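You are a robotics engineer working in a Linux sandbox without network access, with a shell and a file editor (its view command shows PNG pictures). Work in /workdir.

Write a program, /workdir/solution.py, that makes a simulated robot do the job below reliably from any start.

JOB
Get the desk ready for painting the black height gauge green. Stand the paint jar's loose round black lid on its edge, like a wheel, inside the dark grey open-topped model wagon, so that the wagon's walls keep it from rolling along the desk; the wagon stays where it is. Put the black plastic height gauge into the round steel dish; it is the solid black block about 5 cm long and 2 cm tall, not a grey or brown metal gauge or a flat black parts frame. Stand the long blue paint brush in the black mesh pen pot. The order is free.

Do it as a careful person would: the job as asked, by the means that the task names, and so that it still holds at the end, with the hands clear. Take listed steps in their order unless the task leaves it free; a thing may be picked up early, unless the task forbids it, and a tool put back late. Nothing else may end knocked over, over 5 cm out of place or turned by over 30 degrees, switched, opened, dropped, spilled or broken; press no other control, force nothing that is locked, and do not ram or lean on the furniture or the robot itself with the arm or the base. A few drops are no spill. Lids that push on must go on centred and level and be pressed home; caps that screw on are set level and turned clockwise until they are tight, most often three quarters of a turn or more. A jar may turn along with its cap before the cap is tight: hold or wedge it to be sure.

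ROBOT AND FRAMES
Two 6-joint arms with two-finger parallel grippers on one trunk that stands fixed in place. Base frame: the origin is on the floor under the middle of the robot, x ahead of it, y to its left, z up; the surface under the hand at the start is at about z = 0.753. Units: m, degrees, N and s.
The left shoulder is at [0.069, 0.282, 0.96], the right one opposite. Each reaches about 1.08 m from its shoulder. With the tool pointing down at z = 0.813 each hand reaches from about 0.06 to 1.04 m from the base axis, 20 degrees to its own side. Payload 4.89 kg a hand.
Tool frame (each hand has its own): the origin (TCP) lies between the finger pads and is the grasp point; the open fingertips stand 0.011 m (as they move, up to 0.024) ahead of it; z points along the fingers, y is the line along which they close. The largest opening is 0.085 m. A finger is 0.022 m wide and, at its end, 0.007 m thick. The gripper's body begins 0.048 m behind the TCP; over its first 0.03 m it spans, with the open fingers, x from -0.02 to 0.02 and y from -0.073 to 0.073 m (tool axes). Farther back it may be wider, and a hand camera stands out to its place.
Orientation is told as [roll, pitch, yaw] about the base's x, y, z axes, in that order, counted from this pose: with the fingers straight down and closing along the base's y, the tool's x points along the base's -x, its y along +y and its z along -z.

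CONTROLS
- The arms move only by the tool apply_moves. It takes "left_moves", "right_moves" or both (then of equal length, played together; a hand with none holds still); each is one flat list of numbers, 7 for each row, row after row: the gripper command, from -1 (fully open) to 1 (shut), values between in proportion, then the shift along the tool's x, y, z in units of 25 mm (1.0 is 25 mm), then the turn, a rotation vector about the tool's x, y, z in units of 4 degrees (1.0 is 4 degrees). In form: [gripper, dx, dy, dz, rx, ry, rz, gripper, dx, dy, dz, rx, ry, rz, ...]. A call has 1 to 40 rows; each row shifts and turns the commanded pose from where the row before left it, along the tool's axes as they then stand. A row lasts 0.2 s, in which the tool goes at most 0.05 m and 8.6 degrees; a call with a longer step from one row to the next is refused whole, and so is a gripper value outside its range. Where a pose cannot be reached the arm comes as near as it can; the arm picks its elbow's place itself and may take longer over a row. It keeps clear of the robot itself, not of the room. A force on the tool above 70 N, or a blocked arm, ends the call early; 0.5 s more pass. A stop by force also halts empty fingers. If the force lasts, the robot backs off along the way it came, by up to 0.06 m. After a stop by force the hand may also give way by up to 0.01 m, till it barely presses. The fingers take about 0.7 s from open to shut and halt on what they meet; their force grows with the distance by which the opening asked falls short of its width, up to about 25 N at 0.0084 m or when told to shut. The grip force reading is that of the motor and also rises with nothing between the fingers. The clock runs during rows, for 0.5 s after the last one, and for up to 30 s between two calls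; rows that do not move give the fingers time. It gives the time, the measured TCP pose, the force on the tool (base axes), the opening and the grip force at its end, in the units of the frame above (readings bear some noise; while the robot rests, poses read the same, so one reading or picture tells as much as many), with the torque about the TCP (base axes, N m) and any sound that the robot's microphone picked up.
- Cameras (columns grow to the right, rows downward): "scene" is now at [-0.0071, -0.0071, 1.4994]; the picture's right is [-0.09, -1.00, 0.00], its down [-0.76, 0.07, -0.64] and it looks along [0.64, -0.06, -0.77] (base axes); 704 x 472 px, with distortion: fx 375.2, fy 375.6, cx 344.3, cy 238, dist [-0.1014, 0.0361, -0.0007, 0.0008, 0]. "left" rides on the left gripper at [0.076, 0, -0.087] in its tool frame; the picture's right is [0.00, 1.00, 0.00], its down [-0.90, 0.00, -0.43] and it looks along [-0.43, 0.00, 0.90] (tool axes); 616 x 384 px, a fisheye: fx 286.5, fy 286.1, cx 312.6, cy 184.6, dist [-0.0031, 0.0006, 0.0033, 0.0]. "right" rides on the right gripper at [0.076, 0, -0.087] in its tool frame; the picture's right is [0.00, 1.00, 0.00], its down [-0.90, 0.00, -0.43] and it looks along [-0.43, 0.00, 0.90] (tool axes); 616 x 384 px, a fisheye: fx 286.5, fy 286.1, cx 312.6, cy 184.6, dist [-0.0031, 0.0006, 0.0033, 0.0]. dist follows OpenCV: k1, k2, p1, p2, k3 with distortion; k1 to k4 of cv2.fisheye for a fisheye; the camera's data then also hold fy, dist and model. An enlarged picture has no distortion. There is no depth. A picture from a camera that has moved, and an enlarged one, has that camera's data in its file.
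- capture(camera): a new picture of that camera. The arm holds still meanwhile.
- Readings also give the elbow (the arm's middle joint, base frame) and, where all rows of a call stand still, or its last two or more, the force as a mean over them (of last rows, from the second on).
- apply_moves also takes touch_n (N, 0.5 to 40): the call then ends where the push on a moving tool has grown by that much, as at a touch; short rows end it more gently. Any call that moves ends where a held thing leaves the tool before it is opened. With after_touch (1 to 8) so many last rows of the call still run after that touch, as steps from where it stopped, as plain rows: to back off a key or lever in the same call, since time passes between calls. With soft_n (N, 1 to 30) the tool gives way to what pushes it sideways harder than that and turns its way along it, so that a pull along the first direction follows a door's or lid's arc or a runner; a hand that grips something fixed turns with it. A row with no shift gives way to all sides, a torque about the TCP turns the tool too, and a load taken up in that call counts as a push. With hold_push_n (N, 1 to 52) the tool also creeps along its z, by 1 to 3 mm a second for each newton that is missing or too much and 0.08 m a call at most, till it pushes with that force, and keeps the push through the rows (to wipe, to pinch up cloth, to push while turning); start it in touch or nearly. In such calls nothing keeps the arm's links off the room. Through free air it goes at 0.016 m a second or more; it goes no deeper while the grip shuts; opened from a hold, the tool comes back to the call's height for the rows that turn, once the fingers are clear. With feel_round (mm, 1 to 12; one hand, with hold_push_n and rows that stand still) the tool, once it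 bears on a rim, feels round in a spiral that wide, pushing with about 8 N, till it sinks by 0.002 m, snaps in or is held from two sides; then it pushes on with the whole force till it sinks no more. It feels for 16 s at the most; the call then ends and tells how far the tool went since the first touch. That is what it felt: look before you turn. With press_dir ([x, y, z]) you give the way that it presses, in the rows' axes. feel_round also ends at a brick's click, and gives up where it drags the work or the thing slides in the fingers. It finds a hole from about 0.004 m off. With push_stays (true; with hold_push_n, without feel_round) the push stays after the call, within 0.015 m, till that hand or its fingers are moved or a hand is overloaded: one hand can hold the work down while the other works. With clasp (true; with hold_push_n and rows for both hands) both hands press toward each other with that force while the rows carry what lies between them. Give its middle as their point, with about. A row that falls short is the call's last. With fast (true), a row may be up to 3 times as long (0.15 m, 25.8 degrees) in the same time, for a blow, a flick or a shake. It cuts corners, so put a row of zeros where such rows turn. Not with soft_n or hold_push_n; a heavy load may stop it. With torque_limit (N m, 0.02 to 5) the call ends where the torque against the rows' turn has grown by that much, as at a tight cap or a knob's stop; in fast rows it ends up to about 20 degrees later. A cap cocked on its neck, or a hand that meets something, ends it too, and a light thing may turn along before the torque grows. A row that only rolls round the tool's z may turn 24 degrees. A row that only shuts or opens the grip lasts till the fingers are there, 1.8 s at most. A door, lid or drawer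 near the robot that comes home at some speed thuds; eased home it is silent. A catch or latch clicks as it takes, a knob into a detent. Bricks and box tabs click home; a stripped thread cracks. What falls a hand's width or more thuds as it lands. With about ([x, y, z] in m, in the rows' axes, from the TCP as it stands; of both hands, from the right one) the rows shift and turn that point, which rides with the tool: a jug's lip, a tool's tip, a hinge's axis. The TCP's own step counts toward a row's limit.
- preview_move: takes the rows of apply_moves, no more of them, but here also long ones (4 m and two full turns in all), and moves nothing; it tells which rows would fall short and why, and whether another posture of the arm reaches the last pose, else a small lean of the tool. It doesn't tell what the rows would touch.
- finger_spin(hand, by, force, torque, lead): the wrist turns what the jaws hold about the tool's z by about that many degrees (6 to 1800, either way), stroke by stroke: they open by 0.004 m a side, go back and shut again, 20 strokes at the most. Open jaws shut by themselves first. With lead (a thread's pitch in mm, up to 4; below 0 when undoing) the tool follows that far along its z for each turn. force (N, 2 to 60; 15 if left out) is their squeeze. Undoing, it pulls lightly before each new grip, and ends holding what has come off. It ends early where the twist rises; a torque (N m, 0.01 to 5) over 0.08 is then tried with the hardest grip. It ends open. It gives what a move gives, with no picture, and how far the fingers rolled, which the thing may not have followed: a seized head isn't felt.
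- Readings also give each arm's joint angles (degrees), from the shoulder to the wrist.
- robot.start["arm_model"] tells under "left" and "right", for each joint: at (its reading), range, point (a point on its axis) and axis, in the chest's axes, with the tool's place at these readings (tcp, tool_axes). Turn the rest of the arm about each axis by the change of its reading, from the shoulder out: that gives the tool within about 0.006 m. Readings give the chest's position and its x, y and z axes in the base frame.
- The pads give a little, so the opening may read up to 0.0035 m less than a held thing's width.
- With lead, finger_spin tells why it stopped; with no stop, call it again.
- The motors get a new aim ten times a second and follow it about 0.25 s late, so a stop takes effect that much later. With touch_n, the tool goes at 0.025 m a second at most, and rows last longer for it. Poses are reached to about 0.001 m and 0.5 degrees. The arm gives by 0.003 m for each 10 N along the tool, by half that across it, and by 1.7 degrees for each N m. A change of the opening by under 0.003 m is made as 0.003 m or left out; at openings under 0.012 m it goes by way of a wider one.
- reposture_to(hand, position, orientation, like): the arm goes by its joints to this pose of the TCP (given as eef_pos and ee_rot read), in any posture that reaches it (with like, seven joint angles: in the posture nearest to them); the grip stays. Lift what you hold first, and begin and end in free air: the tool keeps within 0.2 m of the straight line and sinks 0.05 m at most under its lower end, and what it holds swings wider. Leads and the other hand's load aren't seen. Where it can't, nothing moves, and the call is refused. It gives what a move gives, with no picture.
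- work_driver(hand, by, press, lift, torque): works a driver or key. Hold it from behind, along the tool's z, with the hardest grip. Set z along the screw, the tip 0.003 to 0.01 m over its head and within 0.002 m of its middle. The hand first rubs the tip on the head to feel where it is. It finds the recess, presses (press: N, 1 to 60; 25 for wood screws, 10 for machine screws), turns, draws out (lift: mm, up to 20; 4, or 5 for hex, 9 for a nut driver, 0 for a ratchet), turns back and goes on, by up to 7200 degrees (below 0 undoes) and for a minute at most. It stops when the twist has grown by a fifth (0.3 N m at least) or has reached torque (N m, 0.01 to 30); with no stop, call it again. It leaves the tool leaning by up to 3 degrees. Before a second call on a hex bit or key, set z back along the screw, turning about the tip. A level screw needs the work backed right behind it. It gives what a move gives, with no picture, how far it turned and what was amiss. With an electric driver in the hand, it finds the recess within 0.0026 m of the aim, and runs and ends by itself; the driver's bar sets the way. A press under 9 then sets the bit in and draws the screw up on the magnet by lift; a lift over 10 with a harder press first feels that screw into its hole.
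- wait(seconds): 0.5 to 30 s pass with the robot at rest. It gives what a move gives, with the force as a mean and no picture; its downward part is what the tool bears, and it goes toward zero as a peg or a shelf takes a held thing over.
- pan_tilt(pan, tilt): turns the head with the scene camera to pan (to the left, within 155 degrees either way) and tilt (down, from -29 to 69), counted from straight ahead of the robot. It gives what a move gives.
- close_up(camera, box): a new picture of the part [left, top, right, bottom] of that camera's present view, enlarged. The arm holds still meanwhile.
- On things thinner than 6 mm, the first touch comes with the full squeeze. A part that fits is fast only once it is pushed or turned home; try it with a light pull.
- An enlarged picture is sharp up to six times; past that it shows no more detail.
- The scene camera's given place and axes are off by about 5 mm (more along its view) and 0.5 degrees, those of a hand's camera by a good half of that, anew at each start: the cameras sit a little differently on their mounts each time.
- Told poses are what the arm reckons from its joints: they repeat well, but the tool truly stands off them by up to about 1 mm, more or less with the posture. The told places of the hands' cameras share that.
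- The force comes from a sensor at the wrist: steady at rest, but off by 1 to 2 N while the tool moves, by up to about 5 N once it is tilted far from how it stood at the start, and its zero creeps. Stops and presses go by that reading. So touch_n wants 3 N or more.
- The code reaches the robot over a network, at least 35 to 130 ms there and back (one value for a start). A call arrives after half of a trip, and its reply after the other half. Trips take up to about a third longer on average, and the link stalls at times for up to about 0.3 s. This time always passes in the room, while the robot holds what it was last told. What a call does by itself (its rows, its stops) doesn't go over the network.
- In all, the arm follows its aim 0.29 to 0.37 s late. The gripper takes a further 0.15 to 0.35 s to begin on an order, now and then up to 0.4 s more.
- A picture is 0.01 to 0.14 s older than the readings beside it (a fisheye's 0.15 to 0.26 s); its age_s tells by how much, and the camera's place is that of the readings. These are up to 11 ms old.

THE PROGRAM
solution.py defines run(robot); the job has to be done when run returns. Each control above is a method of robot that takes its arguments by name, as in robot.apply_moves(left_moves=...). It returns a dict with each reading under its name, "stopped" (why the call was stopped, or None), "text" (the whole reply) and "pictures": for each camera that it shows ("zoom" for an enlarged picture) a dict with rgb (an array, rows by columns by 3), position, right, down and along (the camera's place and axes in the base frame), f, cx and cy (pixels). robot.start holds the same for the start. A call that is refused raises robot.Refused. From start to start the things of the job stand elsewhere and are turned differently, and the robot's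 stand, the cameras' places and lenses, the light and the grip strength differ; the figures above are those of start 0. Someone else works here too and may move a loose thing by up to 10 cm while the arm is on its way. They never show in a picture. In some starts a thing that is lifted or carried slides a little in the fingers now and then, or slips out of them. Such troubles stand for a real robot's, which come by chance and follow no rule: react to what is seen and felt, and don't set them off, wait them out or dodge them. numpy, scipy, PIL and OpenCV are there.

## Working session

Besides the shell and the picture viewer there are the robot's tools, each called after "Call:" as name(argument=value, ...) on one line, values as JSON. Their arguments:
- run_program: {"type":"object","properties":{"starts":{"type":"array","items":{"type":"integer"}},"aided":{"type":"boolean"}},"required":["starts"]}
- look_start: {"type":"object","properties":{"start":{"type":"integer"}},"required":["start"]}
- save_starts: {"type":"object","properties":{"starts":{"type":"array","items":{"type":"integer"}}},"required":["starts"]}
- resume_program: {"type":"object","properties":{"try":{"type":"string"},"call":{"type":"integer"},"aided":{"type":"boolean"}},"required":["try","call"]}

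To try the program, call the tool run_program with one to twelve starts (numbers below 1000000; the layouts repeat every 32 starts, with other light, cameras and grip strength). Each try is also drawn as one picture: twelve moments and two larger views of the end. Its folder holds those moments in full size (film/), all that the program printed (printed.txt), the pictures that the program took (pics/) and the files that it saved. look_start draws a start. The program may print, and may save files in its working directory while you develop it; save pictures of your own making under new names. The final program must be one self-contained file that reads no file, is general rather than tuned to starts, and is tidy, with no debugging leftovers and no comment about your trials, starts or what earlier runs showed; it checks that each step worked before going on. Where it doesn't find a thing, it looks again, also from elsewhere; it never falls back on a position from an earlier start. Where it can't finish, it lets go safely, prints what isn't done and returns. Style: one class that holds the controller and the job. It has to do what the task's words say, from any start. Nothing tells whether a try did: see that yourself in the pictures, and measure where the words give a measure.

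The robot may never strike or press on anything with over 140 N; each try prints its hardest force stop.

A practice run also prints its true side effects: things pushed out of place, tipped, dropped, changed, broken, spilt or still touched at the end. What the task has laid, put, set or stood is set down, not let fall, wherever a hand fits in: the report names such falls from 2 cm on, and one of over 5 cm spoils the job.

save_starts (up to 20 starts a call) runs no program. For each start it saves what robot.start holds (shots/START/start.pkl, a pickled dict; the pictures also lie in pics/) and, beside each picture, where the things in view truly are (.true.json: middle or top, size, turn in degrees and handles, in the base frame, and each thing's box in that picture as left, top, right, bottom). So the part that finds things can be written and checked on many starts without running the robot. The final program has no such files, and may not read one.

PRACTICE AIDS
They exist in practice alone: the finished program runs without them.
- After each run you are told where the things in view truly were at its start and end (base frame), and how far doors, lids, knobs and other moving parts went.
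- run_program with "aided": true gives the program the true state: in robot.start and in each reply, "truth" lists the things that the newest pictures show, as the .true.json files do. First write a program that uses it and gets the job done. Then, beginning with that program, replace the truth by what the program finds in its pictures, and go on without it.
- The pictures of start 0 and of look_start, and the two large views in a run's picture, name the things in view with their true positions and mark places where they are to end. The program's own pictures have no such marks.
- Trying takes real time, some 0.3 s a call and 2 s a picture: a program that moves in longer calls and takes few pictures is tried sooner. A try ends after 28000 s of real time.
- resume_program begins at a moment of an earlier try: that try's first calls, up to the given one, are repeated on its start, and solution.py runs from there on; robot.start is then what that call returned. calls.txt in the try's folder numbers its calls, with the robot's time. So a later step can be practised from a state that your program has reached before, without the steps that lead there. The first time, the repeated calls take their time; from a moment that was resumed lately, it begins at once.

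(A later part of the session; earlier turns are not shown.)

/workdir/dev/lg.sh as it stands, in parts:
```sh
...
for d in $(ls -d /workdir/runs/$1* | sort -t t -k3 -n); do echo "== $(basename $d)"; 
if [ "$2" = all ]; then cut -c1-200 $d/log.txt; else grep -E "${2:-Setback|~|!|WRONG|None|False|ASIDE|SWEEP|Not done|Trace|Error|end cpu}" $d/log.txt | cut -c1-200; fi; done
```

Call:
run_program(starts=[426,427,428,429,430,431,432,433,434,435,423,425])

```text
start 426: the program ran to its end; ended at 234 s after 179 calls; force stops 0; side effects: none; picture: runs/035_start426/film.png
truly, at the start (base frame, m): green paint lid middle [0.432, 0.0, 0.755], turned -90.0 degrees; open wagon floor top [0.507, -0.077, 0.765], turned 3.0 degrees; black height gauge middle [0.876, -0.232, 0.763], turned -170.0 degrees; dish top [0.578, -0.511, 0.764], turned 92.0 degrees; art brush middle [0.576, 0.166, 0.755], turned -128.0 degrees; pen pot middle [0.656, 0.385, 0.799], turned -41.0 degrees; green paint jar middle [0.62, -0.278, 0.77], turned 137.0 degrees; steel parts dish middle [0.578, -0.511, 0.771], turned 92.0 degrees; model shunter middle [0.76, -0.535, 0.794], turned -90.0 degrees; tweezers middle [0.753, 0.234, 0.757], turned -58.0 degrees; tweezers leg middle [0.755, 0.239, 0.757], turned to -0.0 degrees (shut 0.0, open 5.0); open wagon middle [0.507, -0.077, 0.767], turned 3.0 degrees; speed knob middle [0.871, -0.562, 0.818], turned to 0.0 degrees (shut 0.0, open 270.0)
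truly, at the end (base frame, m): green paint lid middle [0.508, -0.077, 0.781], turned -177.0 degrees; open wagon floor top [0.507, -0.077, 0.765], turned 3.0 degrees; black height gauge middle [0.595, -0.54, 0.774], turned -150.0 degrees; dish top [0.578, -0.511, 0.764], turned 92.0 degrees; art brush middle [0.66, 0.356, 0.847], turned -82.0 degrees; pen pot middle [0.656, 0.385, 0.799], turned -41.0 degrees
truly, parts that move: tweezers leg turns from 0 (shut) to 5 (open) degrees: -0 at the start, -0 to -0 on the way, -0 at the end; speed knob turns from 0 (shut) to 270 (open) degrees: 0 at the start, 0 to 0 on the way, 0 at the end; keyboard second ctrl key slides from 0 (shut) to 4 (open) mm: -0 at the start, -0 to -0 on the way, -0 at the end; keyboard back arrow key slides from 0 (shut) to 4 (open) mm: -0 at the start, -0 to -0 on the way, -0 at the end; keyboard menu key slides from 0 (shut) to 4 (open) mm: -0 at the start, -0 to -0 on the way, -0 at the end; keyboard down arrow key slides from 0 (shut) to 4 (open) mm: -0 at the start, -0 to -0 on the way, -0 at the end; keyboard fn key slides from 0 (shut) to 4 (open) mm: -0 at the start, -0 to -0 on the way, -0 at the end; keyboard second shift key slides from 0 (shut) to 4 (open) mm: -0 at the start, -0 to -0 on the way, -0 at the end
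Setback: the gauge is not where the head saw it.
The lid stands in the wagon, the gauge lies in the dish and the brush stands in the pot.

start 427: the program ran to its end; ended at 234 s after 181 calls; force stops 0; side effects: none; picture: runs/035_start427/film.png
truly, at the start (base frame, m): green paint lid middle [0.432, 0.0, 0.755], turned -90.0 degrees; open wagon floor top [0.504, 0.081, 0.765], turned 57.0 degrees; black height gauge middle [0.794, -0.201, 0.763], turned -169.0 degrees; dish top [0.594, -0.36, 0.764], turned -107.0 degrees; art brush middle [0.537, 0.279, 0.755], turned -137.0 degrees; pen pot middle [0.572, 0.5, 0.799], turned 81.0 degrees; steel parts dish middle [0.594, -0.36, 0.771], turned -107.0 degrees; green paint jar middle [0.445, -0.234, 0.77], turned -152.0 degrees; tweezers middle [0.753, 0.234, 0.757], turned -58.0 degrees; tweezers leg middle [0.755, 0.239, 0.757], turned to -0.0 degrees (shut 0.0, open 5.0); open wagon middle [0.504, 0.081, 0.767], turned 57.0 degrees; model shunter middle [0.76, -0.535, 0.794], turned -90.0 degrees
truly, at the end (base frame, m): green paint lid middle [0.505, 0.084, 0.781], turned 58.0 degrees; open wagon floor top [0.504, 0.081, 0.765], turned 57.0 degrees; black height gauge middle [0.581, -0.337, 0.774], turned -150.0 degrees; dish top [0.594, -0.36, 0.764], turned -107.0 degrees; art brush middle [0.583, 0.472, 0.847], turned -76.0 degrees; pen pot middle [0.572, 0.5, 0.799], turned 81.0 degrees
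truly, parts that move: tweezers leg turns from 0 (shut) to 5 (open) degrees: -0 at the start, -0 to -0 on the way, -0 at the end; keyboard menu key slides from 0 (shut) to 4 (open) mm: -0 at the start, -0 to -0 on the way, -0 at the end; keyboard fn key slides from 0 (shut) to 4 (open) mm: -0 at the start, -0 to -0 on the way, -0 at the end; keyboard second ctrl key slides from 0 (shut) to 4 (open) mm: -0 at the start, -0 to -0 on the way, -0 at the end; keyboard second alt key slides from 0 (shut) to 4 (open) mm: -0 at the start, -0 to -0 on the way, -0 at the end; keyboard back arrow key slides from 0 (shut) to 4 (open) mm: -0 at the start, -0 to -0 on the way, -0 at the end; keyboard down arrow key slides from 0 (shut) to 4 (open) mm: -0 at the start, -0 to -0 on the way, -0 at the end; keyboard second shift key slides from 0 (shut) to 4 (open) mm: -0 at the start, -0 to -0 on the way, -0 at the end
Setback: the gauge is not where the head saw it.
The lid stands in the wagon, the gauge lies in the dish and the brush stands in the pot.

start 428: the program ran to its end; ended at 251 s after 180 calls; force stops 0; side effects: none; picture: runs/035_start428/film.png
truly, at the start (base frame, m): green paint lid middle [0.432, 0.05, 0.755], turned -90.0 degrees; open wagon floor top [0.458, 0.16, 0.765], turned -143.0 degrees; black height gauge middle [0.731, -0.013, 0.763], turned -136.0 degrees; dish top [0.535, -0.454, 0.764], turned -161.0 degrees; art brush middle [0.482, 0.466, 0.755], turned -152.0 degrees; pen pot middle [0.61, 0.39, 0.799], turned -109.0 degrees; open wagon middle [0.458, 0.16, 0.767], turned -143.0 degrees; tweezers middle [0.753, 0.284, 0.757], turned -58.0 degrees; tweezers leg middle [0.755, 0.289, 0.757], turned to -0.0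 degrees (shut 0.0, open 5.0); green paint jar middle [0.613, -0.218, 0.77], turned 41.0 degrees
truly, at the end (base frame, m): green paint lid middle [0.46, 0.161, 0.781], turned 38.0 degrees; open wagon floor top [0.458, 0.16, 0.765], turned -143.0 degrees; black height gauge middle [0.522, -0.481, 0.774], turned 149.0 degrees; dish top [0.535, -0.454, 0.764], turned -161.0 degrees; art brush middle [0.616, 0.361, 0.847], turned -81.0 degrees; pen pot middle [0.61, 0.39, 0.799], turned -109.0 degrees
truly, parts that move: tweezers leg turns from 0 (shut) to 5 (open) degrees: -0 at the start, -0 to -0 on the way, -0 at the end; keyboard fn key slides from 0 (shut) to 4 (open) mm: -0 at the start, -0 to -0 on the way, -0 at the end; direction slider slides from 0 (shut) to 18 (open) mm: 18 at the start, 18 to 18 on the way, 18 at the end; speed knob turns from 0 (shut) to 270 (open) degrees: 0 at the start, 0 to 0 on the way, 0 at the end; throttle power key slides from 0 (shut) to 2 (open) mm: -0 at the start, -0 to -0 on the way, -0 at the end; ink pad lid turns from 0 (shut) to 178 (open) degrees: 178 at the start, 178 to 178 on the way, 178 at the end; desk lamp head turns from -25 (shut) to 50 (open) degrees: -0 at the start, -0 to -0 on the way, -0 at the end
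Setback: the brush is not where the head saw it.
The lid stands in the wagon, the gauge lies in the dish and the brush stands in the pot.

start 429: the program ran to its end; ended at 277 s after 196 calls; force stops 0; side effects: none; picture: runs/035_start429/film.png
truly, at the start (base frame, m): green paint lid middle [0.382, 0.0, 0.755], turned -90.0 degrees; open wagon floor top [0.589, -0.095, 0.765], turned -116.0 degrees; black height gauge middle [0.664, -0.182, 0.763], turned -35.0 degrees; dish top [0.508, -0.286, 0.764], turned -84.0 degrees; art brush middle [0.545, 0.142, 0.755], turned -74.0 degrees; pen pot middle [0.475, 0.331, 0.799], turned -17.0 degrees; desk lamp head middle [0.966, 0.179, 1.17], turned to -0.0 degrees (shut -25.0, open 50.0); steel parts dish middle [0.508, -0.286, 0.771], turned -84.0 degrees; tweezers middle [0.703, 0.234, 0.757], turned -58.0 degrees; open wagon middle [0.589, -0.095, 0.767], turned -116.0 degrees; tweezers leg middle [0.705, 0.239, 0.757], turned to -0.0 degrees (shut 0.0, open 5.0); sprue offcut middle [0.497, -0.295, 0.765], turned -49.0 degrees; green paint jar middle [0.446, -0.124, 0.77], turned 138.0 degrees; scratched height gauge middle [0.745, 0.019, 0.759], turned 180.0 degrees; grey height gauge middle [0.786, 0.026, 0.76], turned -53.0 degrees; blister pack middle [0.843, 0.119, 0.756], turned -96.0 degrees
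truly, at the end (base frame, m): green paint lid middle [0.591, -0.094, 0.781], turned -116.0 degrees; open wagon floor top [0.589, -0.095, 0.765], turned -116.0 degrees; black height gauge middle [0.531, -0.307, 0.774], turned 45.0 degrees; dish top [0.508, -0.286, 0.764], turned -84.0 degrees; art brush middle [0.482, 0.302, 0.846], turned -74.0 degrees; pen pot middle [0.475, 0.331, 0.799], turned -17.0 degrees
truly, parts that move: desk lamp head turns from -25 (shut) to 50 (open) degrees: -0 at the start, -0 to -0 on the way, -0 at the end; tweezers leg turns from 0 (shut) to 5 (open) degrees: -0 at the start, -0 to -0 on the way, -0 at the end; open wagon axle turns from 0 (shut) to 360 (open) degrees: 0 at the start, 0 to 0 on the way, 0 at the end; open wagon axle turns from 0 (shut) to 360 (open) degrees: 0 at the start, 0 to 0 on the way, 0 at the end; keyboard second ctrl key slides from 0 (shut) to 4 (open) mm: -0 at the start, -0 to -0 on the way, -0 at the end; keyboard menu key slides from 0 (shut) to 4 (open) mm: -0 at the start, -0 to -0 on the way, -0 at the end; keyboard back arrow key slides from 0 (shut) to 4 (open) mm: -0 at the start, -0 to -0 on the way, -0 at the end; speed knob turns from 0 (shut) to 270 (open) degrees: 0 at the start, 0 to 0 on the way, 0 at the end
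Setback: the brush is not where the head saw it.
The lid stands in the wagon, the gauge lies in the dish and the brush stands in the pot.

start 430: the program ran to its end; ended at 218 s after 162 calls; force stops 0; side effects: none; picture: runs/035_start430/film.png
truly, at the start (base frame, m): green paint lid middle [0.382, 0.05, 0.755], turned -90.0 degrees; open wagon floor top [0.566, 0.179, 0.765], turned 93.0 degrees; black height gauge middle [0.662, 0.052, 0.763], turned -22.0 degrees; dish top [0.579, -0.459, 0.764], turned 92.0 degrees; art brush middle [0.477, 0.104, 0.755], turned -89.0 degrees; pen pot middle [0.625, 0.464, 0.799], turned -132.0 degrees; open wagon middle [0.566, 0.179, 0.767], turned 93.0 degrees; green paint jar middle [0.483, -0.073, 0.77], turned 25.0 degrees; tweezers middle [0.703, 0.284, 0.757], turned -58.0 degrees; tweezers leg middle [0.705, 0.289, 0.757], turned to -0.0 degrees (shut 0.0, open 5.0); steel parts dish middle [0.579, -0.459, 0.771], turned 92.0 degrees; model shunter middle [0.71, -0.485, 0.794], turned -90.0 degrees; desk lamp head middle [0.966, 0.229, 1.17], turned to -0.0 degrees (shut -25.0, open 50.0); scratched height gauge middle [0.745, 0.069, 0.759], turned 180.0 degrees; zip bag middle [0.813, -0.052, 0.754], its own corners [[0.786, -0.029, 0.753], [0.794, -0.081, 0.754], [0.839, -0.074, 0.754], [0.832, -0.023, 0.753]], 100% lying open; leaflet bag middle [0.832, -0.069, 0.753], its own corners [[0.792, -0.027, 0.753], [0.787, -0.105, 0.753], [0.871, -0.11, 0.753], [0.876, -0.033, 0.753]], 100% lying open
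truly, at the end (base frame, m): green paint lid middle [0.566, 0.178, 0.781], turned -86.0 degrees; open wagon floor top [0.566, 0.179, 0.765], turned 93.0 degrees; black height gauge middle [0.569, -0.427, 0.774], turned 30.0 degrees; dish top [0.579, -0.459, 0.764], turned 92.0 degrees; art brush middle [0.635, 0.436, 0.847], turned -71.0 degrees; pen pot middle [0.625, 0.464, 0.799], turned -132.0 degrees
truly, parts that move: tweezers leg turns from 0 (shut) to 5 (open) degrees: -0 at the start, -0 to -0 on the way, -0 at the end; desk lamp head turns from -25 (shut) to 50 (open) degrees: -0 at the start, -0 to -0 on the way, -0 at the end; speed knob turns from 0 (shut) to 270 (open) degrees: 0 at the start, 0 to 0 on the way, 0 at the end; direction slider slides from 0 (shut) to 18 (open) mm: 18 at the start, 18 to 18 on the way, 18 at the end; throttle power key slides from 0 (shut) to 2 (open) mm: -0 at the start, -0 to -0 on the way, -0 at the end; keyboard forward arrow key slides from 0 (shut) to 4 (open) mm: -0 at the start, -0 to -0 on the way, -0 at the end; keyboard down arrow key slides from 0 (shut) to 4 (open) mm: -0 at the start, -0 to -0 on the way, -0 at the end; model shunter axle turns from 0 (shut) to 360 (open) degrees: 0 at the start, 0 to 0 on the way, 0 at the end
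Setback: the left hand stopped: stopped in row 7 (left hand): the held thing left the tool; the commanded pose is now the measured one.
The lid stands in the wagon, the gauge lies in the dish and the brush stands in the pot.

start 431: the program ran to its end; ended at 259 s after 199 calls; force stops 0; side effects: none; picture: runs/035_start431/film.png
truly, at the start (base frame, m): green paint lid middle [0.382, 0.0, 0.755], turned -90.0 degrees; open wagon floor top [0.46, 0.005, 0.765], turned 54.0 degrees; black height gauge middle [0.791, -0.179, 0.763], turned 178.0 degrees; dish top [0.48, -0.501, 0.764], turned 133.0 degrees; art brush middle [0.615, 0.343, 0.755], turned -175.0 degrees; pen pot middle [0.57, 0.179, 0.799], turned -96.0 degrees; open wagon middle [0.46, 0.005, 0.767], turned 54.0 degrees; tweezers middle [0.703, 0.234, 0.757], turned -58.0 degrees; tweezers leg middle [0.705, 0.239, 0.757], turned to -0.0 degrees (shut 0.0, open 5.0); green paint jar middle [0.499, -0.315, 0.77], turned -174.0 degrees; desk lamp head middle [0.966, 0.179, 1.17], turned to -0.0 degrees (shut -25.0, open 50.0); scratched height gauge middle [0.745, 0.019, 0.759], turned 180.0 degrees
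truly, at the end (base frame, m): green paint lid middle [0.458, 0.001, 0.781], turned 55.0 degrees; open wagon floor top [0.46, 0.005, 0.765], turned 54.0 degrees; black height gauge middle [0.513, -0.51, 0.774], turned -105.0 degrees; dish top [0.48, -0.501, 0.764], turned 133.0 degrees; art brush middle [0.567, 0.149, 0.846], turned -96.0 degrees; pen pot middle [0.57, 0.179, 0.799], turned -96.0 degrees; sprue offcut middle [0.483, -0.487, 0.765], turned 168.0 degrees
truly, parts that move: tweezers leg turns from 0 (shut) to 5 (open) degrees: -0 at the start, -0 to -0 on the way, -0 at the end; desk lamp head turns from -25 (shut) to 50 (open) degrees: -0 at the start, -0 to -0 on the way, -0 at the end; keyboard menu key slides from 0 (shut) to 4 (open) mm: -0 at the start, -0 to -0 on the way, -0 at the end; keyboard fn key slides from 0 (shut) to 4 (open) mm: -0 at the start, -0 to -0 on the way, -0 at the end; keyboard second ctrl key slides from 0 (shut) to 4 (open) mm: -0 at the start, -0 to -0 on the way, -0 at the end; keyboard second alt key slides from 0 (shut) to 4 (open) mm: -0 at the start, -0 to -0 on the way, -0 at the end; keyboard back arrow key slides from 0 (shut) to 4 (open) mm: -0 at the start, -0 to -0 on the way, -0 at the end; keyboard slash key slides from 0 (shut) to 4 (open) mm: -0 at the start, -0 to -0 on the way, -0 at the end
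Setback: the brush is not where the head saw it.
The lid stands in the wagon, the gauge lies in the dish and the brush stands in the pot.

start 432: the program ran to its end; ended at 221 s after 153 calls; force stops 0; side effects: none; picture: runs/035_start432/film.png
truly, at the start (base frame, m): green paint lid middle [0.382, -0.05, 0.755], turned -90.0 degrees; open wagon floor top [0.581, -0.167, 0.765], turned -46.0 degrees; black height gauge middle [0.779, -0.273, 0.763], turned -133.0 degrees; dish top [0.492, -0.422, 0.764], turned -132.0 degrees; art brush middle [0.438, 0.307, 0.755], turned 140.0 degrees; pen pot middle [0.602, 0.271, 0.801], turned -87.0 degrees; open wagon middle [0.581, -0.167, 0.767], turned -46.0 degrees; green paint jar middle [0.387, -0.262, 0.77], turned 22.0 degrees; steel parts dish middle [0.492, -0.422, 0.771], turned -132.0 degrees; desk lamp head middle [0.966, 0.129, 1.17], turned to -0.0 degrees (shut -25.0, open 50.0); tweezers middle [0.703, 0.184, 0.757], turned -58.0 degrees; tweezers leg middle [0.705, 0.189, 0.757], turned to -0.0 degrees (shut 0.0, open 5.0)
truly, at the end (base frame, m): green paint lid middle [0.582, -0.169, 0.781], turned 133.0 degrees; open wagon floor top [0.581, -0.167, 0.765], turned -46.0 degrees; black height gauge middle [0.494, -0.392, 0.774], turned -179.0 degrees; dish top [0.492, -0.422, 0.764], turned -132.0 degrees; art brush middle [0.602, 0.241, 0.848], turned -90.0 degrees; pen pot middle [0.602, 0.271, 0.801], turned -87.0 degrees; steel parts dish middle [0.492, -0.422, 0.771], turned -132.0 degrees
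truly, parts that move: desk lamp head turns from -25 (shut) to 50 (open) degrees: -0 at the start, -0 to -0 on the way, -0 at the end; tweezers leg turns from 0 (shut) to 5 (open) degrees: -0 at the start, -0 to -0 on the way, -0 at the end; keyboard menu key slides from 0 (shut) to 4 (open) mm: -0 at the start, -0 to -0 on the way, -0 at the end; keyboard second ctrl key slides from 0 (shut) to 4 (open) mm: -0 at the start, -0 to -0 on the way, -0 at the end; keyboard fn key slides from 0 (shut) to 4 (open) mm: -0 at the start, -0 to -0 on the way, -0 at the end; keyboard back arrow key slides from 0 (shut) to 4 (open) mm: -0 at the start, -0 to -0 on the way, -0 at the end; keyboard second alt key slides from 0 (shut) to 4 (open) mm: -0 at the start, -0 to -0 on the way, -0 at the end; keyboard down arrow key slides from 0 (shut) to 4 (open) mm: -0 at the start, -0 to -0 on the way, -0 at the end
The lid stands in the wagon, the gauge lies in the dish and the brush stands in the pot.

start 433: the program ran to its end; ended at 215 s after 152 calls; force stops 0; side effects: none; picture: runs/035_start433/film.png
truly, at the start (base frame, m): green paint lid middle [0.382, 0.0, 0.755], turned -90.0 degrees; open wagon floor top [0.456, -0.16, 0.765], turned 102.0 degrees; black height gauge middle [0.742, -0.246, 0.763], turned -128.0 degrees; dish top [0.447, -0.376, 0.764], turned -13.0 degrees; art brush middle [0.437, 0.374, 0.755], turned -160.0 degrees; pen pot middle [0.454, 0.136, 0.799], turned 122.0 degrees; model shunter middle [0.71, -0.535, 0.794], turned -90.0 degrees; speed knob middle [0.821, -0.562, 0.818], turned to 0.0 degrees (shut 0.0, open 270.0); desk lamp head middle [0.966, 0.179, 1.17], turned to -0.0 degrees (shut -25.0, open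 50.0); sprue offcut middle [0.452, -0.389, 0.765], turned 22.0 degrees; tweezers middle [0.703, 0.234, 0.757], turned -58.0 degrees; tweezers leg middle [0.705, 0.239, 0.757], turned to -0.0 degrees (shut 0.0, open 5.0); steel parts dish middle [0.447, -0.376, 0.771], turned -13.0 degrees; sprue offcut middle [0.44, -0.362, 0.765], turned 7.0 degrees; direction slider middle [0.801, -0.64, 0.815], slid to 0.018 (shut 0.0, open 0.018); green paint jar middle [0.465, -0.027, 0.77], turned -151.0 degrees
truly, at the end (base frame, m): green paint lid middle [0.456, -0.163, 0.781], turned 101.0 degrees; open wagon floor top [0.456, -0.16, 0.765], turned 102.0 degrees; black height gauge middle [0.476, -0.367, 0.774], turned -75.0 degrees; dish top [0.447, -0.376, 0.764], turned -13.0 degrees; art brush middle [0.454, 0.106, 0.847], turned -98.0 degrees; pen pot middle [0.454, 0.136, 0.799], turned 123.0 degrees; sprue offcut middle [0.452, -0.389, 0.765], turned 22.0 degrees; sprue offcut middle [0.44, -0.362, 0.765], turned 7.0 degrees; steel parts dish middle [0.447, -0.376, 0.771], turned -13.0 degrees
truly, parts that move: speed knob turns from 0 (shut) to 270 (open) degrees: 0 at the start, 0 to 0 on the way, 0 at the end; desk lamp head turns from -25 (shut) to 50 (open) degrees: -0 at the start, -0 to -0 on the way, -0 at the end; tweezers leg turns from 0 (shut) to 5 (open) degrees: -0 at the start, -0 to -0 on the way, -0 at the end; direction slider slides from 0 (shut) to 18 (open) mm: 18 at the start, 18 to 18 on the way, 18 at the end; throttle power key slides from 0 (shut) to 2 (open) mm: -0 at the start, -0 to -0 on the way, -0 at the end; keyboard second ctrl key slides from 0 (shut) to 4 (open) mm: -0 at the start, -0 to -0 on the way, -0 at the end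; keyboard back arrow key slides from 0 (shut) to 4 (open) mm: -0 at the start, -0 to -0 on the way, -0 at the end; keyboard menu key slides from 0 (shut) to 4 (open) mm: -0 at the start, -0 to -0 on the way, -0 at the end
The lid stands in the wagon, the gauge lies in the dish and the brush stands in the pot.

start 434: the program ran to its end; ended at 211 s after 155 calls; force stops 0; side effects: none; picture: runs/035_start434/film.png
truly, at the start (base frame, m): green paint lid middle [0.382, 0.0, 0.755], turned -90.0 degrees; open wagon floor top [0.575, 0.069, 0.765], turned -79.0 degrees; black height gauge middle [0.769, -0.202, 0.763], turned 86.0 degrees; dish top [0.515, -0.278, 0.764], turned -88.0 degrees; art brush middle [0.444, 0.104, 0.755], turned 171.0 degrees; pen pot middle [0.475, 0.361, 0.799], turned -141.0 degrees; tweezers middle [0.703, 0.234, 0.757], turned -58.0 degrees; tweezers leg middle [0.705, 0.239, 0.757], turned to -0.0 degrees (shut 0.0, open 5.0); green paint jar middle [0.575, -0.118, 0.77], turned 63.0 degrees; steel parts dish middle [0.515, -0.278, 0.771], turned -88.0 degrees; sprue offcut middle [0.503, -0.287, 0.765], turned -53.0 degrees; open wagon middle [0.575, 0.069, 0.767], turned -79.0 degrees; desk lamp head middle [0.966, 0.179, 1.17], turned to -0.0 degrees (shut -25.0, open 50.0); cross screwdriver middle [0.82, 0.41, 0.765], turned -4.0 degrees; blister pack middle [0.843, 0.119, 0.756], turned -96.0 degrees; scratched height gauge middle [0.745, 0.019, 0.759], turned 180.0 degrees
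truly, at the end (base frame, m): green paint lid middle [0.576, 0.069, 0.781], turned -78.0 degrees; open wagon floor top [0.575, 0.069, 0.765], turned -79.0 degrees; black height gauge middle [0.499, -0.25, 0.774], turned 45.0 degrees; dish top [0.515, -0.278, 0.764], turned -88.0 degrees; art brush middle [0.479, 0.331, 0.847], turned -78.0 degrees; pen pot middle [0.475, 0.361, 0.799], turned -141.0 degrees
truly, parts that move: tweezers leg turns from 0 (shut) to 5 (open) degrees: -0 at the start, -0 to -0 on the way, -0 at the end; desk lamp head turns from -25 (shut) to 50 (open) degrees: -0 at the start, -0 to -0 on the way, -0 at the end; keyboard fn key slides from 0 (shut) to 4 (open) mm: -0 at the start, -0 to -0 on the way, -0 at the end; keyboard menu key slides from 0 (shut) to 4 (open) mm: -0 at the start, -0 to -0 on the way, -0 at the end; keyboard second alt key slides from 0 (shut) to 4 (open) mm: -0 at the start, -0 to -0 on the way, -0 at the end; keyboard second ctrl key slides from 0 (shut) to 4 (open) mm: -0 at the start, -0 to -0 on the way, -0 at the end; keyboard back arrow key slides from 0 (shut) to 4 (open) mm: -0 at the start, -0 to -0 on the way, -0 at the end; keyboard slash key slides from 0 (shut) to 4 (open) mm: -0 at the start, -0 to -0 on the way, -0 at the end
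The lid stands in the wagon, the gauge lies in the dish and the brush stands in the pot.

start 435: the program ran to its end; ended at 242 s after 177 calls; force stops 0; side effects: none; picture: runs/035_start435/film.png
truly, at the start (base frame, m): green paint lid middle [0.382, 0.0, 0.755], turned -90.0 degrees; open wagon floor top [0.584, 0.174, 0.765], turned -33.0 degrees; black height gauge middle [0.728, -0.237, 0.763], turned -146.0 degrees; dish top [0.457, -0.427, 0.764], turned -34.0 degrees; art brush middle [0.432, 0.218, 0.755], turned 58.0 degrees; pen pot middle [0.522, 0.499, 0.799], turned -31.0 degrees; green paint jar middle [0.51, -0.107, 0.77], turned -134.0 degrees; open wagon middle [0.584, 0.174, 0.767], turned -33.0 degrees; tweezers middle [0.703, 0.234, 0.757], turned -58.0 degrees; tweezers leg middle [0.705, 0.239, 0.757], turned to -0.0 degrees (shut 0.0, open 5.0); sprue offcut middle [0.455, -0.412, 0.765], turned -14.0 degrees; desk lamp head middle [0.966, 0.179, 1.17], turned to -0.0 degrees (shut -25.0, open 50.0); cross screwdriver middle [0.82, 0.41, 0.765], turned -4.0 degrees; studded height gauge middle [0.766, -0.016, 0.759], turned -82.0 degrees; steel parts dish middle [0.457, -0.427, 0.771], turned -34.0 degrees; zip bag middle [0.813, -0.102, 0.754], its own corners [[0.786, -0.079, 0.753], [0.794, -0.131, 0.754], [0.839, -0.124, 0.754], [0.832, -0.073, 0.753]], 100% lying open
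truly, at the end (base frame, m): green paint lid middle [0.587, 0.174, 0.781], turned -33.0 degrees; open wagon floor top [0.584, 0.174, 0.765], turned -33.0 degrees; black height gauge middle [0.491, -0.426, 0.774], turned -90.0 degrees; dish top [0.457, -0.427, 0.764], turned -34.0 degrees; art brush middle [0.531, 0.471, 0.847], turned -73.0 degrees; pen pot middle [0.522, 0.499, 0.799], turned -31.0 degrees; sprue offcut middle [0.455, -0.412, 0.765], turned -14.0 degrees; sprue offcut middle [0.457, -0.442, 0.765], turned 1.0 degrees; steel parts dish middle [0.457, -0.427, 0.771], turned -34.0 degrees
truly, parts that move: tweezers leg turns from 0 (shut) to 5 (open) degrees: -0 at the start, -0 to -0 on the way, -0 at the end; desk lamp head turns from -25 (shut) to 50 (open) degrees: -0 at the start, -0 to -0 on the way, -0 at the end; keyboard second ctrl key slides from 0 (shut) to 4 (open) mm: -0 at the start, -0 to -0 on the way, -0 at the end; keyboard back arrow key slides from 0 (shut) to 4 (open) mm: -0 at the start, -0 to -0 on the way, -0 at the end; keyboard menu key slides from 0 (shut) to 4 (open) mm: -0 at the start, -0 to -0 on the way, -0 at the end; keyboard down arrow key slides from 0 (shut) to 4 (open) mm: -0 at the start, -0 to -0 on the way, -0 at the end; keyboard fn key slides from 0 (shut) to 4 (open) mm: -0 at the start, -0 to -0 on the way, -0 at the end; keyboard forward arrow key slides from 0 (shut) to 4 (open) mm: -0 at the start, -0 to -0 on the way, -0 at the end
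Setback: the gauge is not where the head saw it.
The lid stands in the wagon, the gauge lies in the dish and the brush stands in the pot.

start 423: the program ran to its end; ended at 222 s after 182 calls; force stops 0; side effects: none; picture: runs/035_start423/film.png
truly, at the start (base frame, m): green paint lid middle [0.432, 0.05, 0.755], turned -90.0 degrees; open wagon floor top [0.613, 0.12, 0.765], turned -172.0 degrees; black height gauge middle [0.774, -0.186, 0.763], turned 34.0 degrees; dish top [0.499, -0.392, 0.764], turned -55.0 degrees; art brush middle [0.512, 0.13, 0.755], turned -86.0 degrees; pen pot middle [0.625, 0.413, 0.799], turned -25.0 degrees; green paint jar middle [0.468, -0.143, 0.77], turned -43.0 degrees; tweezers middle [0.753, 0.284, 0.757], turned -58.0 degrees; open wagon middle [0.613, 0.12, 0.767], turned -172.0 degrees; tweezers leg middle [0.755, 0.289, 0.757], turned to -0.0 degrees (shut 0.0, open 5.0); sprue offcut middle [0.503, -0.377, 0.765], turned -35.0 degrees; steel parts dish middle [0.499, -0.392, 0.771], turned -55.0 degrees; sprue offcut middle [0.494, -0.406, 0.765], turned -20.0 degrees
truly, at the end (base frame, m): green paint lid middle [0.615, 0.12, 0.781], turned 8.0 degrees; open wagon floor top [0.613, 0.12, 0.765], turned -172.0 degrees; black height gauge middle [0.468, -0.383, 0.774], turned 74.0 degrees; dish top [0.499, -0.392, 0.764], turned -55.0 degrees; art brush middle [0.627, 0.383, 0.847], turned -82.0 degrees; pen pot middle [0.625, 0.413, 0.799], turned -25.0 degrees; sprue offcut middle [0.494, -0.406, 0.765], turned -20.0 degrees; sprue offcut middle [0.503, -0.377, 0.765], turned -35.0 degrees; steel parts dish middle [0.499, -0.392, 0.771], turned -55.0 degrees
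truly, parts that move: tweezers leg turns from 0 (shut) to 5 (open) degrees: -0 at the start, -0 to -0 on the way, -0 at the end; keyboard second ctrl key slides from 0 (shut) to 4 (open) mm: -0 at the start, -0 to -0 on the way, -0 at the end; keyboard back arrow key slides from 0 (shut) to 4 (open) mm: -0 at the start, -0 to -0 on the way, -0 at the end; keyboard menu key slides from 0 (shut) to 4 (open) mm: -0 at the start, -0 to -0 on the way, -0 at the end; keyboard down arrow key slides from 0 (shut) to 4 (open) mm: -0 at the start, -0 to -0 on the way, -0 at the end; keyboard fn key slides from 0 (shut) to 4 (open) mm: -0 at the start, -0 to -0 on the way, -0 at the end; keyboard forward arrow key slides from 0 (shut) to 4 (open) mm: -0 at the start, -0 to -0 on the way, -0 at the end; keyboard second alt key slides from 0 (shut) to 4 (open) mm: -0 at the start, -0 to -0 on the way, -0 at the end
The lid stands in the wagon, the gauge lies in the dish and the brush stands in the pot.

start 425: the program ran to its end; ended at 247 s after 177 calls; force stops 0; side effects: none; picture: runs/035_start425/film.png
truly, at the start (base frame, m): green paint lid middle [0.382, 0.0, 0.755], turned -90.0 degrees; open wagon floor top [0.489, 0.135, 0.765], turned -56.0 degrees; black height gauge middle [0.741, -0.146, 0.763], turned -27.0 degrees; dish top [0.499, -0.442, 0.764], turned 145.0 degrees; art brush middle [0.444, 0.378, 0.755], turned 4.0 degrees; pen pot middle [0.617, 0.422, 0.799], turned 83.0 degrees; tweezers middle [0.703, 0.234, 0.757], turned -58.0 degrees; tweezers leg middle [0.705, 0.239, 0.757], turned to -0.0 degrees (shut 0.0, open 5.0); open wagon middle [0.489, 0.135, 0.767], turned -56.0 degrees; green paint jar middle [0.602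, -0.091, 0.77], turned 60.0 degrees; rubber stamp middle [0.585, 0.64, 0.788], turned -90.0 degrees; small screwdriver middle [0.74, 0.555, 0.754], turned 28.0 degrees; cross screwdriver middle [0.82, 0.41, 0.765], turned -4.0 degrees
truly, at the end (base frame, m): green paint lid middle [0.492, 0.134, 0.781], turned -56.0 degrees; open wagon floor top [0.489, 0.135, 0.765], turned -56.0 degrees; black height gauge middle [0.532, -0.433, 0.774], turned -75.0 degrees; dish top [0.499, -0.442, 0.764], turned 145.0 degrees; art brush middle [0.618, 0.392, 0.847], turned -79.0 degrees; pen pot middle [0.617, 0.422, 0.799], turned 83.0 degrees; sprue offcut middle [0.499, -0.428, 0.765], turned -180.0 degrees; sprue offcut middle [0.5, -0.458, 0.765], turned 165.0 degrees; steel parts dish middle [0.499, -0.442, 0.771], turned 145.0 degrees
truly, parts that move: tweezers leg turns from 0 (shut) to 5 (open) degrees: -0 at the start, -0 to -0 on the way, -0 at the end; keyboard fn key slides from 0 (shut) to 4 (open) mm: -0 at the start, -0 to -0 on the way, -0 at the end; keyboard menu key slides from 0 (shut) to 4 (open) mm: -0 at the start, -0 to -0 on the way, -0 at the end; keyboard second alt key slides from 0 (shut) to 4 (open) mm: -0 at the start, -0 to -0 on the way, -0 at the end; keyboard second ctrl key slides from 0 (shut) to 4 (open) mm: -0 at the start, -0 to -0 on the way, -0 at the end; keyboard back arrow key slides from 0 (shut) to 4 (open) mm: -0 at the start, -0 to -0 on the way, -0 at the end; speed knob turns from 0 (shut) to 270 (open) degrees: 0 at the start, 0 to 0 on the way, 0 at the end; direction slider slides from 0 (shut) to 18 (open) mm: 18 at the start, 18 to 18 on the way, 18 at the end
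Setback: the gauge is not where the head saw it.
The lid stands in the wagon, the gauge lies in the dish and the brush stands in the pot.
```

```bash
cd /workdir; grep -H "! stopped.*held thing" runs/*/log.txt | sed -E 's#runs/##; s#/log.txt##; s/stopped in //; s/: the held.*\[\[/ [[/' | cut -c1-150 | tail -40; for d in runs/032_start349 runs/033_start417 runs/033_start423 runs/033_start425 runs/035_start430; do echo == $d; awk '{l[NR]=$0} $4=="wait" && NR>40 {s=""; for(i=NR-12;i<=NR;i++){split(l[i],a," "); s=s" "substr(a[4],1,2)"@"a[2]}; print s}' $d/calls.txt | head -3; done
```

```text
007_start1:   ! stopped 81 row 14 (right hand): the held thing left the tool; the commanded pose is now the measured one
007_start1:   ! stopped 150 row 8 (left hand): the held thing left the tool; the commanded pose is now the measured one
007_start1:   ! stopped 172 row 8 (left hand): the held thing left the tool; the commanded pose is now the measured one
007_start2:   ! stopped 99 row 8 (right hand): the held thing left the tool; the commanded pose is now the measured one
007_start2:   ! stopped 122 row 6 (right hand): the held thing left the tool; the commanded pose is now the measured one
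007_start4:   ! stopped 227 row 5 (right hand): the held thing left the tool; the commanded pose is now the measured one
007_start7:   ! stopped 109 row 7 (right hand): the held thing left the tool; the commanded pose is now the measured one
007_start9:   ! stopped 79 row 10 (right hand): the held thing left the tool; the commanded pose is now the measured one
008_start3:   ! stopped 120 stow_brush>set_down>feel row 15 (left hand) [[0.605, 0.4392, 0.8996]] t 190.8
008_start4:   ! stopped 161 _run_code>stow_brush>travel row 13 (left hand) [[0.4435, 0.3451, 0.9439]] t 201.3
010_start1:   ! stopped 74 stow_lid>line_up>travel row 5 (left hand) [[0.5495, 0.1687, 0.8383]] t 90.8
010_start15:   ! stopped 75 stow_lid>set_down>move row 6 (left hand) [[0.4599, 0.0039, 0.8205]] t 99.2
010_start15:   ! stopped 701 _run_code>stow_brush>travel row 26 (left hand) [[0.5516, 0.0442, 0.8894]] t 795.9
010_start19:   ! stopped 147 _run_code>stow_brush>travel row 16 (left hand) [[0.37, 0.3012, 0.8898]] t 182.2
010_start2:   ! stopped 132 _run_code>stow_brush>travel row 12 (left hand) [[0.5483, 0.3254, 0.8912]] t 170.7
010_start2:   ! stopped 158 _run_code>stow_brush>travel row 6 (left hand) [[0.5723, 0.3597, 0.8903]] t 205.2
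012_start7:   ! stopped 90 stow_lid>line_up>travel row 4 (left hand) [[0.6118, 0.1192, 0.8385]] t 103.7
012_start7:   ! stopped 256 _run_code>stow_brush>travel row 11 (left hand) [[0.6398, 0.261, 0.8898]] t 289.2
013_start32:   ! stopped 295 azim>drop>travel row 19 (left hand) [[0.5529, 0.2481, 0.8997]] t 364.1
015_start33:   ! stopped 258 _run_code>stow_brush>travel row 11 (left hand) [[0.5526, 0.3245, 0.8892]] t 348.1
015_start45:   ! stopped 185 put_in>line_up>travel row 19 (right hand) [[0.4214, 0.4008, 1.1991], [0.5545, -0.2827, 0.8337]] t 252.4
015_start50:   ! stopped 207 stow_brush>set_down>feel row 8 (left hand) [[0.4764, 0.3467, 0.9005]] t 269.8
017_start48:   ! stopped 348 _run_code>stow_brush>travel row 30 (left hand) [[0.5991, 0.0655, 0.8409]] t 401.5
018_start45:   ! stopped 211 _run_code>stow_brush>travel row 6 (left hand) [[0.5022, 0.1555, 0.9126]] t 240.2
018_start48:   ! stopped 283 _run_code>stow_brush>travel row 28 (left hand) [[0.598, 0.0658, 0.8495]] t 327.6
021_start76:   ! stopped 160 _run_code>stow_brush>travel row 20 (left hand) [[0.6326, 0.182, 0.8825]] t 233.1
022_start80:   ! stopped 76 put_in>line_up>travel row 12 (right hand) [[0.4222, 0.3998, 1.2004], [0.6063, -0.1933, 0.8389]] t 97.7
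025_start20:   ! stopped 68 stow_lid>pass_lid>travel row 11 (left hand) [[0.4805, 0.0532, 0.8379]] t 73.8
026_start50:   ! stopped 180 _run_code>stow_brush>travel row 19 (left hand) [[0.5102, 0.1584, 0.8295]] t 224.2
028_start218:   ! stopped 248 stow_brush>set_down>move row 5 (left hand) [[0.4839, 0.1241, 0.9694]] t 302.8
028_start218:   ! stopped 521 pick>take>move row 6 (left hand) [[0.6164, 0.0063, 0.7935]] t 675.5
== runs/032_start349
 ap@76.9 ap@80.0 ap@81.5 ap@82.9 ap@85.6 pr@85.7 ap@90.0 pr@90.1 ap@94.5 cl@94.5 pr@94.9 ap@96.1 wa@97.6
 cl@171.8 cl@172.2 cl@172.5 cl@173.0 cl@173.3 cl@173.8 cl@174.2 cl@174.8 ap@176.5 pr@176.6 ap@179.9 cl@180.1 wa@182.0
 pr@222.1 pr@222.2 pr@222.3 ap@228.4 pr@228.5 ap@232.2 pr@232.3 ap@234.4 cl@234.5 cl@235.1 ap@236.7 ap@238.8 wa@240.3
== runs/033_start417
 ap@157.5 cl@157.6 cl@157.9 cl@158.3 cl@158.6 pr@159.0 ap@160.3 ap@164.8 ap@166.2 ap@167.7 ap@169.0 ap@171.2 wa@172.7
 cl@158.6 pr@159.0 ap@160.3 ap@164.8 ap@166.2 ap@167.7 ap@169.0 ap@171.2 wa@172.7 ap@175.1 pr@175.2 ap@180.1 wa@181.7
== runs/033_start423
 cl@170.6 pr@170.9 ap@172.1 ap@176.5 ap@177.8 ap@179.2 ap@180.4 ap@182.4 pr@182.5 pr@182.6 pr@182.7 ap@184.6 wa@186.2
 ap@225.2 ap@226.6 ap@227.9 ap@229.9 pr@230.0 pr@230.1 pr@230.1 ap@233.8 pr@233.8 ap@237.4 pr@237.5 ap@239.0 wa@240.6
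 cl@252.1 cl@252.7 ap@254.8 pr@254.8 ap@257.9 cl@257.9 pr@258.2 ap@261.2 cl@261.5 pr@261.9 ap@264.7 cl@264.7 wa@266.6
== runs/033_start425
 cl@170.3 pr@170.7 ap@172.0 ap@176.4 ap@177.7 ap@179.3 ap@180.7 ap@182.9 pr@183.0 pr@183.2 pr@183.3 ap@185.6 wa@187.2
 pr@233.4 pr@233.5 pr@233.6 ap@236.6 pr@236.7 ap@240.5 pr@240.6 ap@242.8 cl@242.8 cl@243.5 ap@245.1 ap@247.1 wa@248.8
 cl@261.0 cl@261.7 ap@263.7 pr@263.8 ap@266.8 cl@266.9 pr@267.3 ap@270.3 cl@270.6 pr@271.0 ap@274.0 cl@274.1 wa@276.1
== runs/035_start430
 ap@176.4 ap@177.7 ap@178.9 ap@181.0 pr@181.2 pr@181.3 pr@181.5 ap@186.0 pr@186.1 ap@189.8 pr@189.9 ap@192.0 wa@193.6
```

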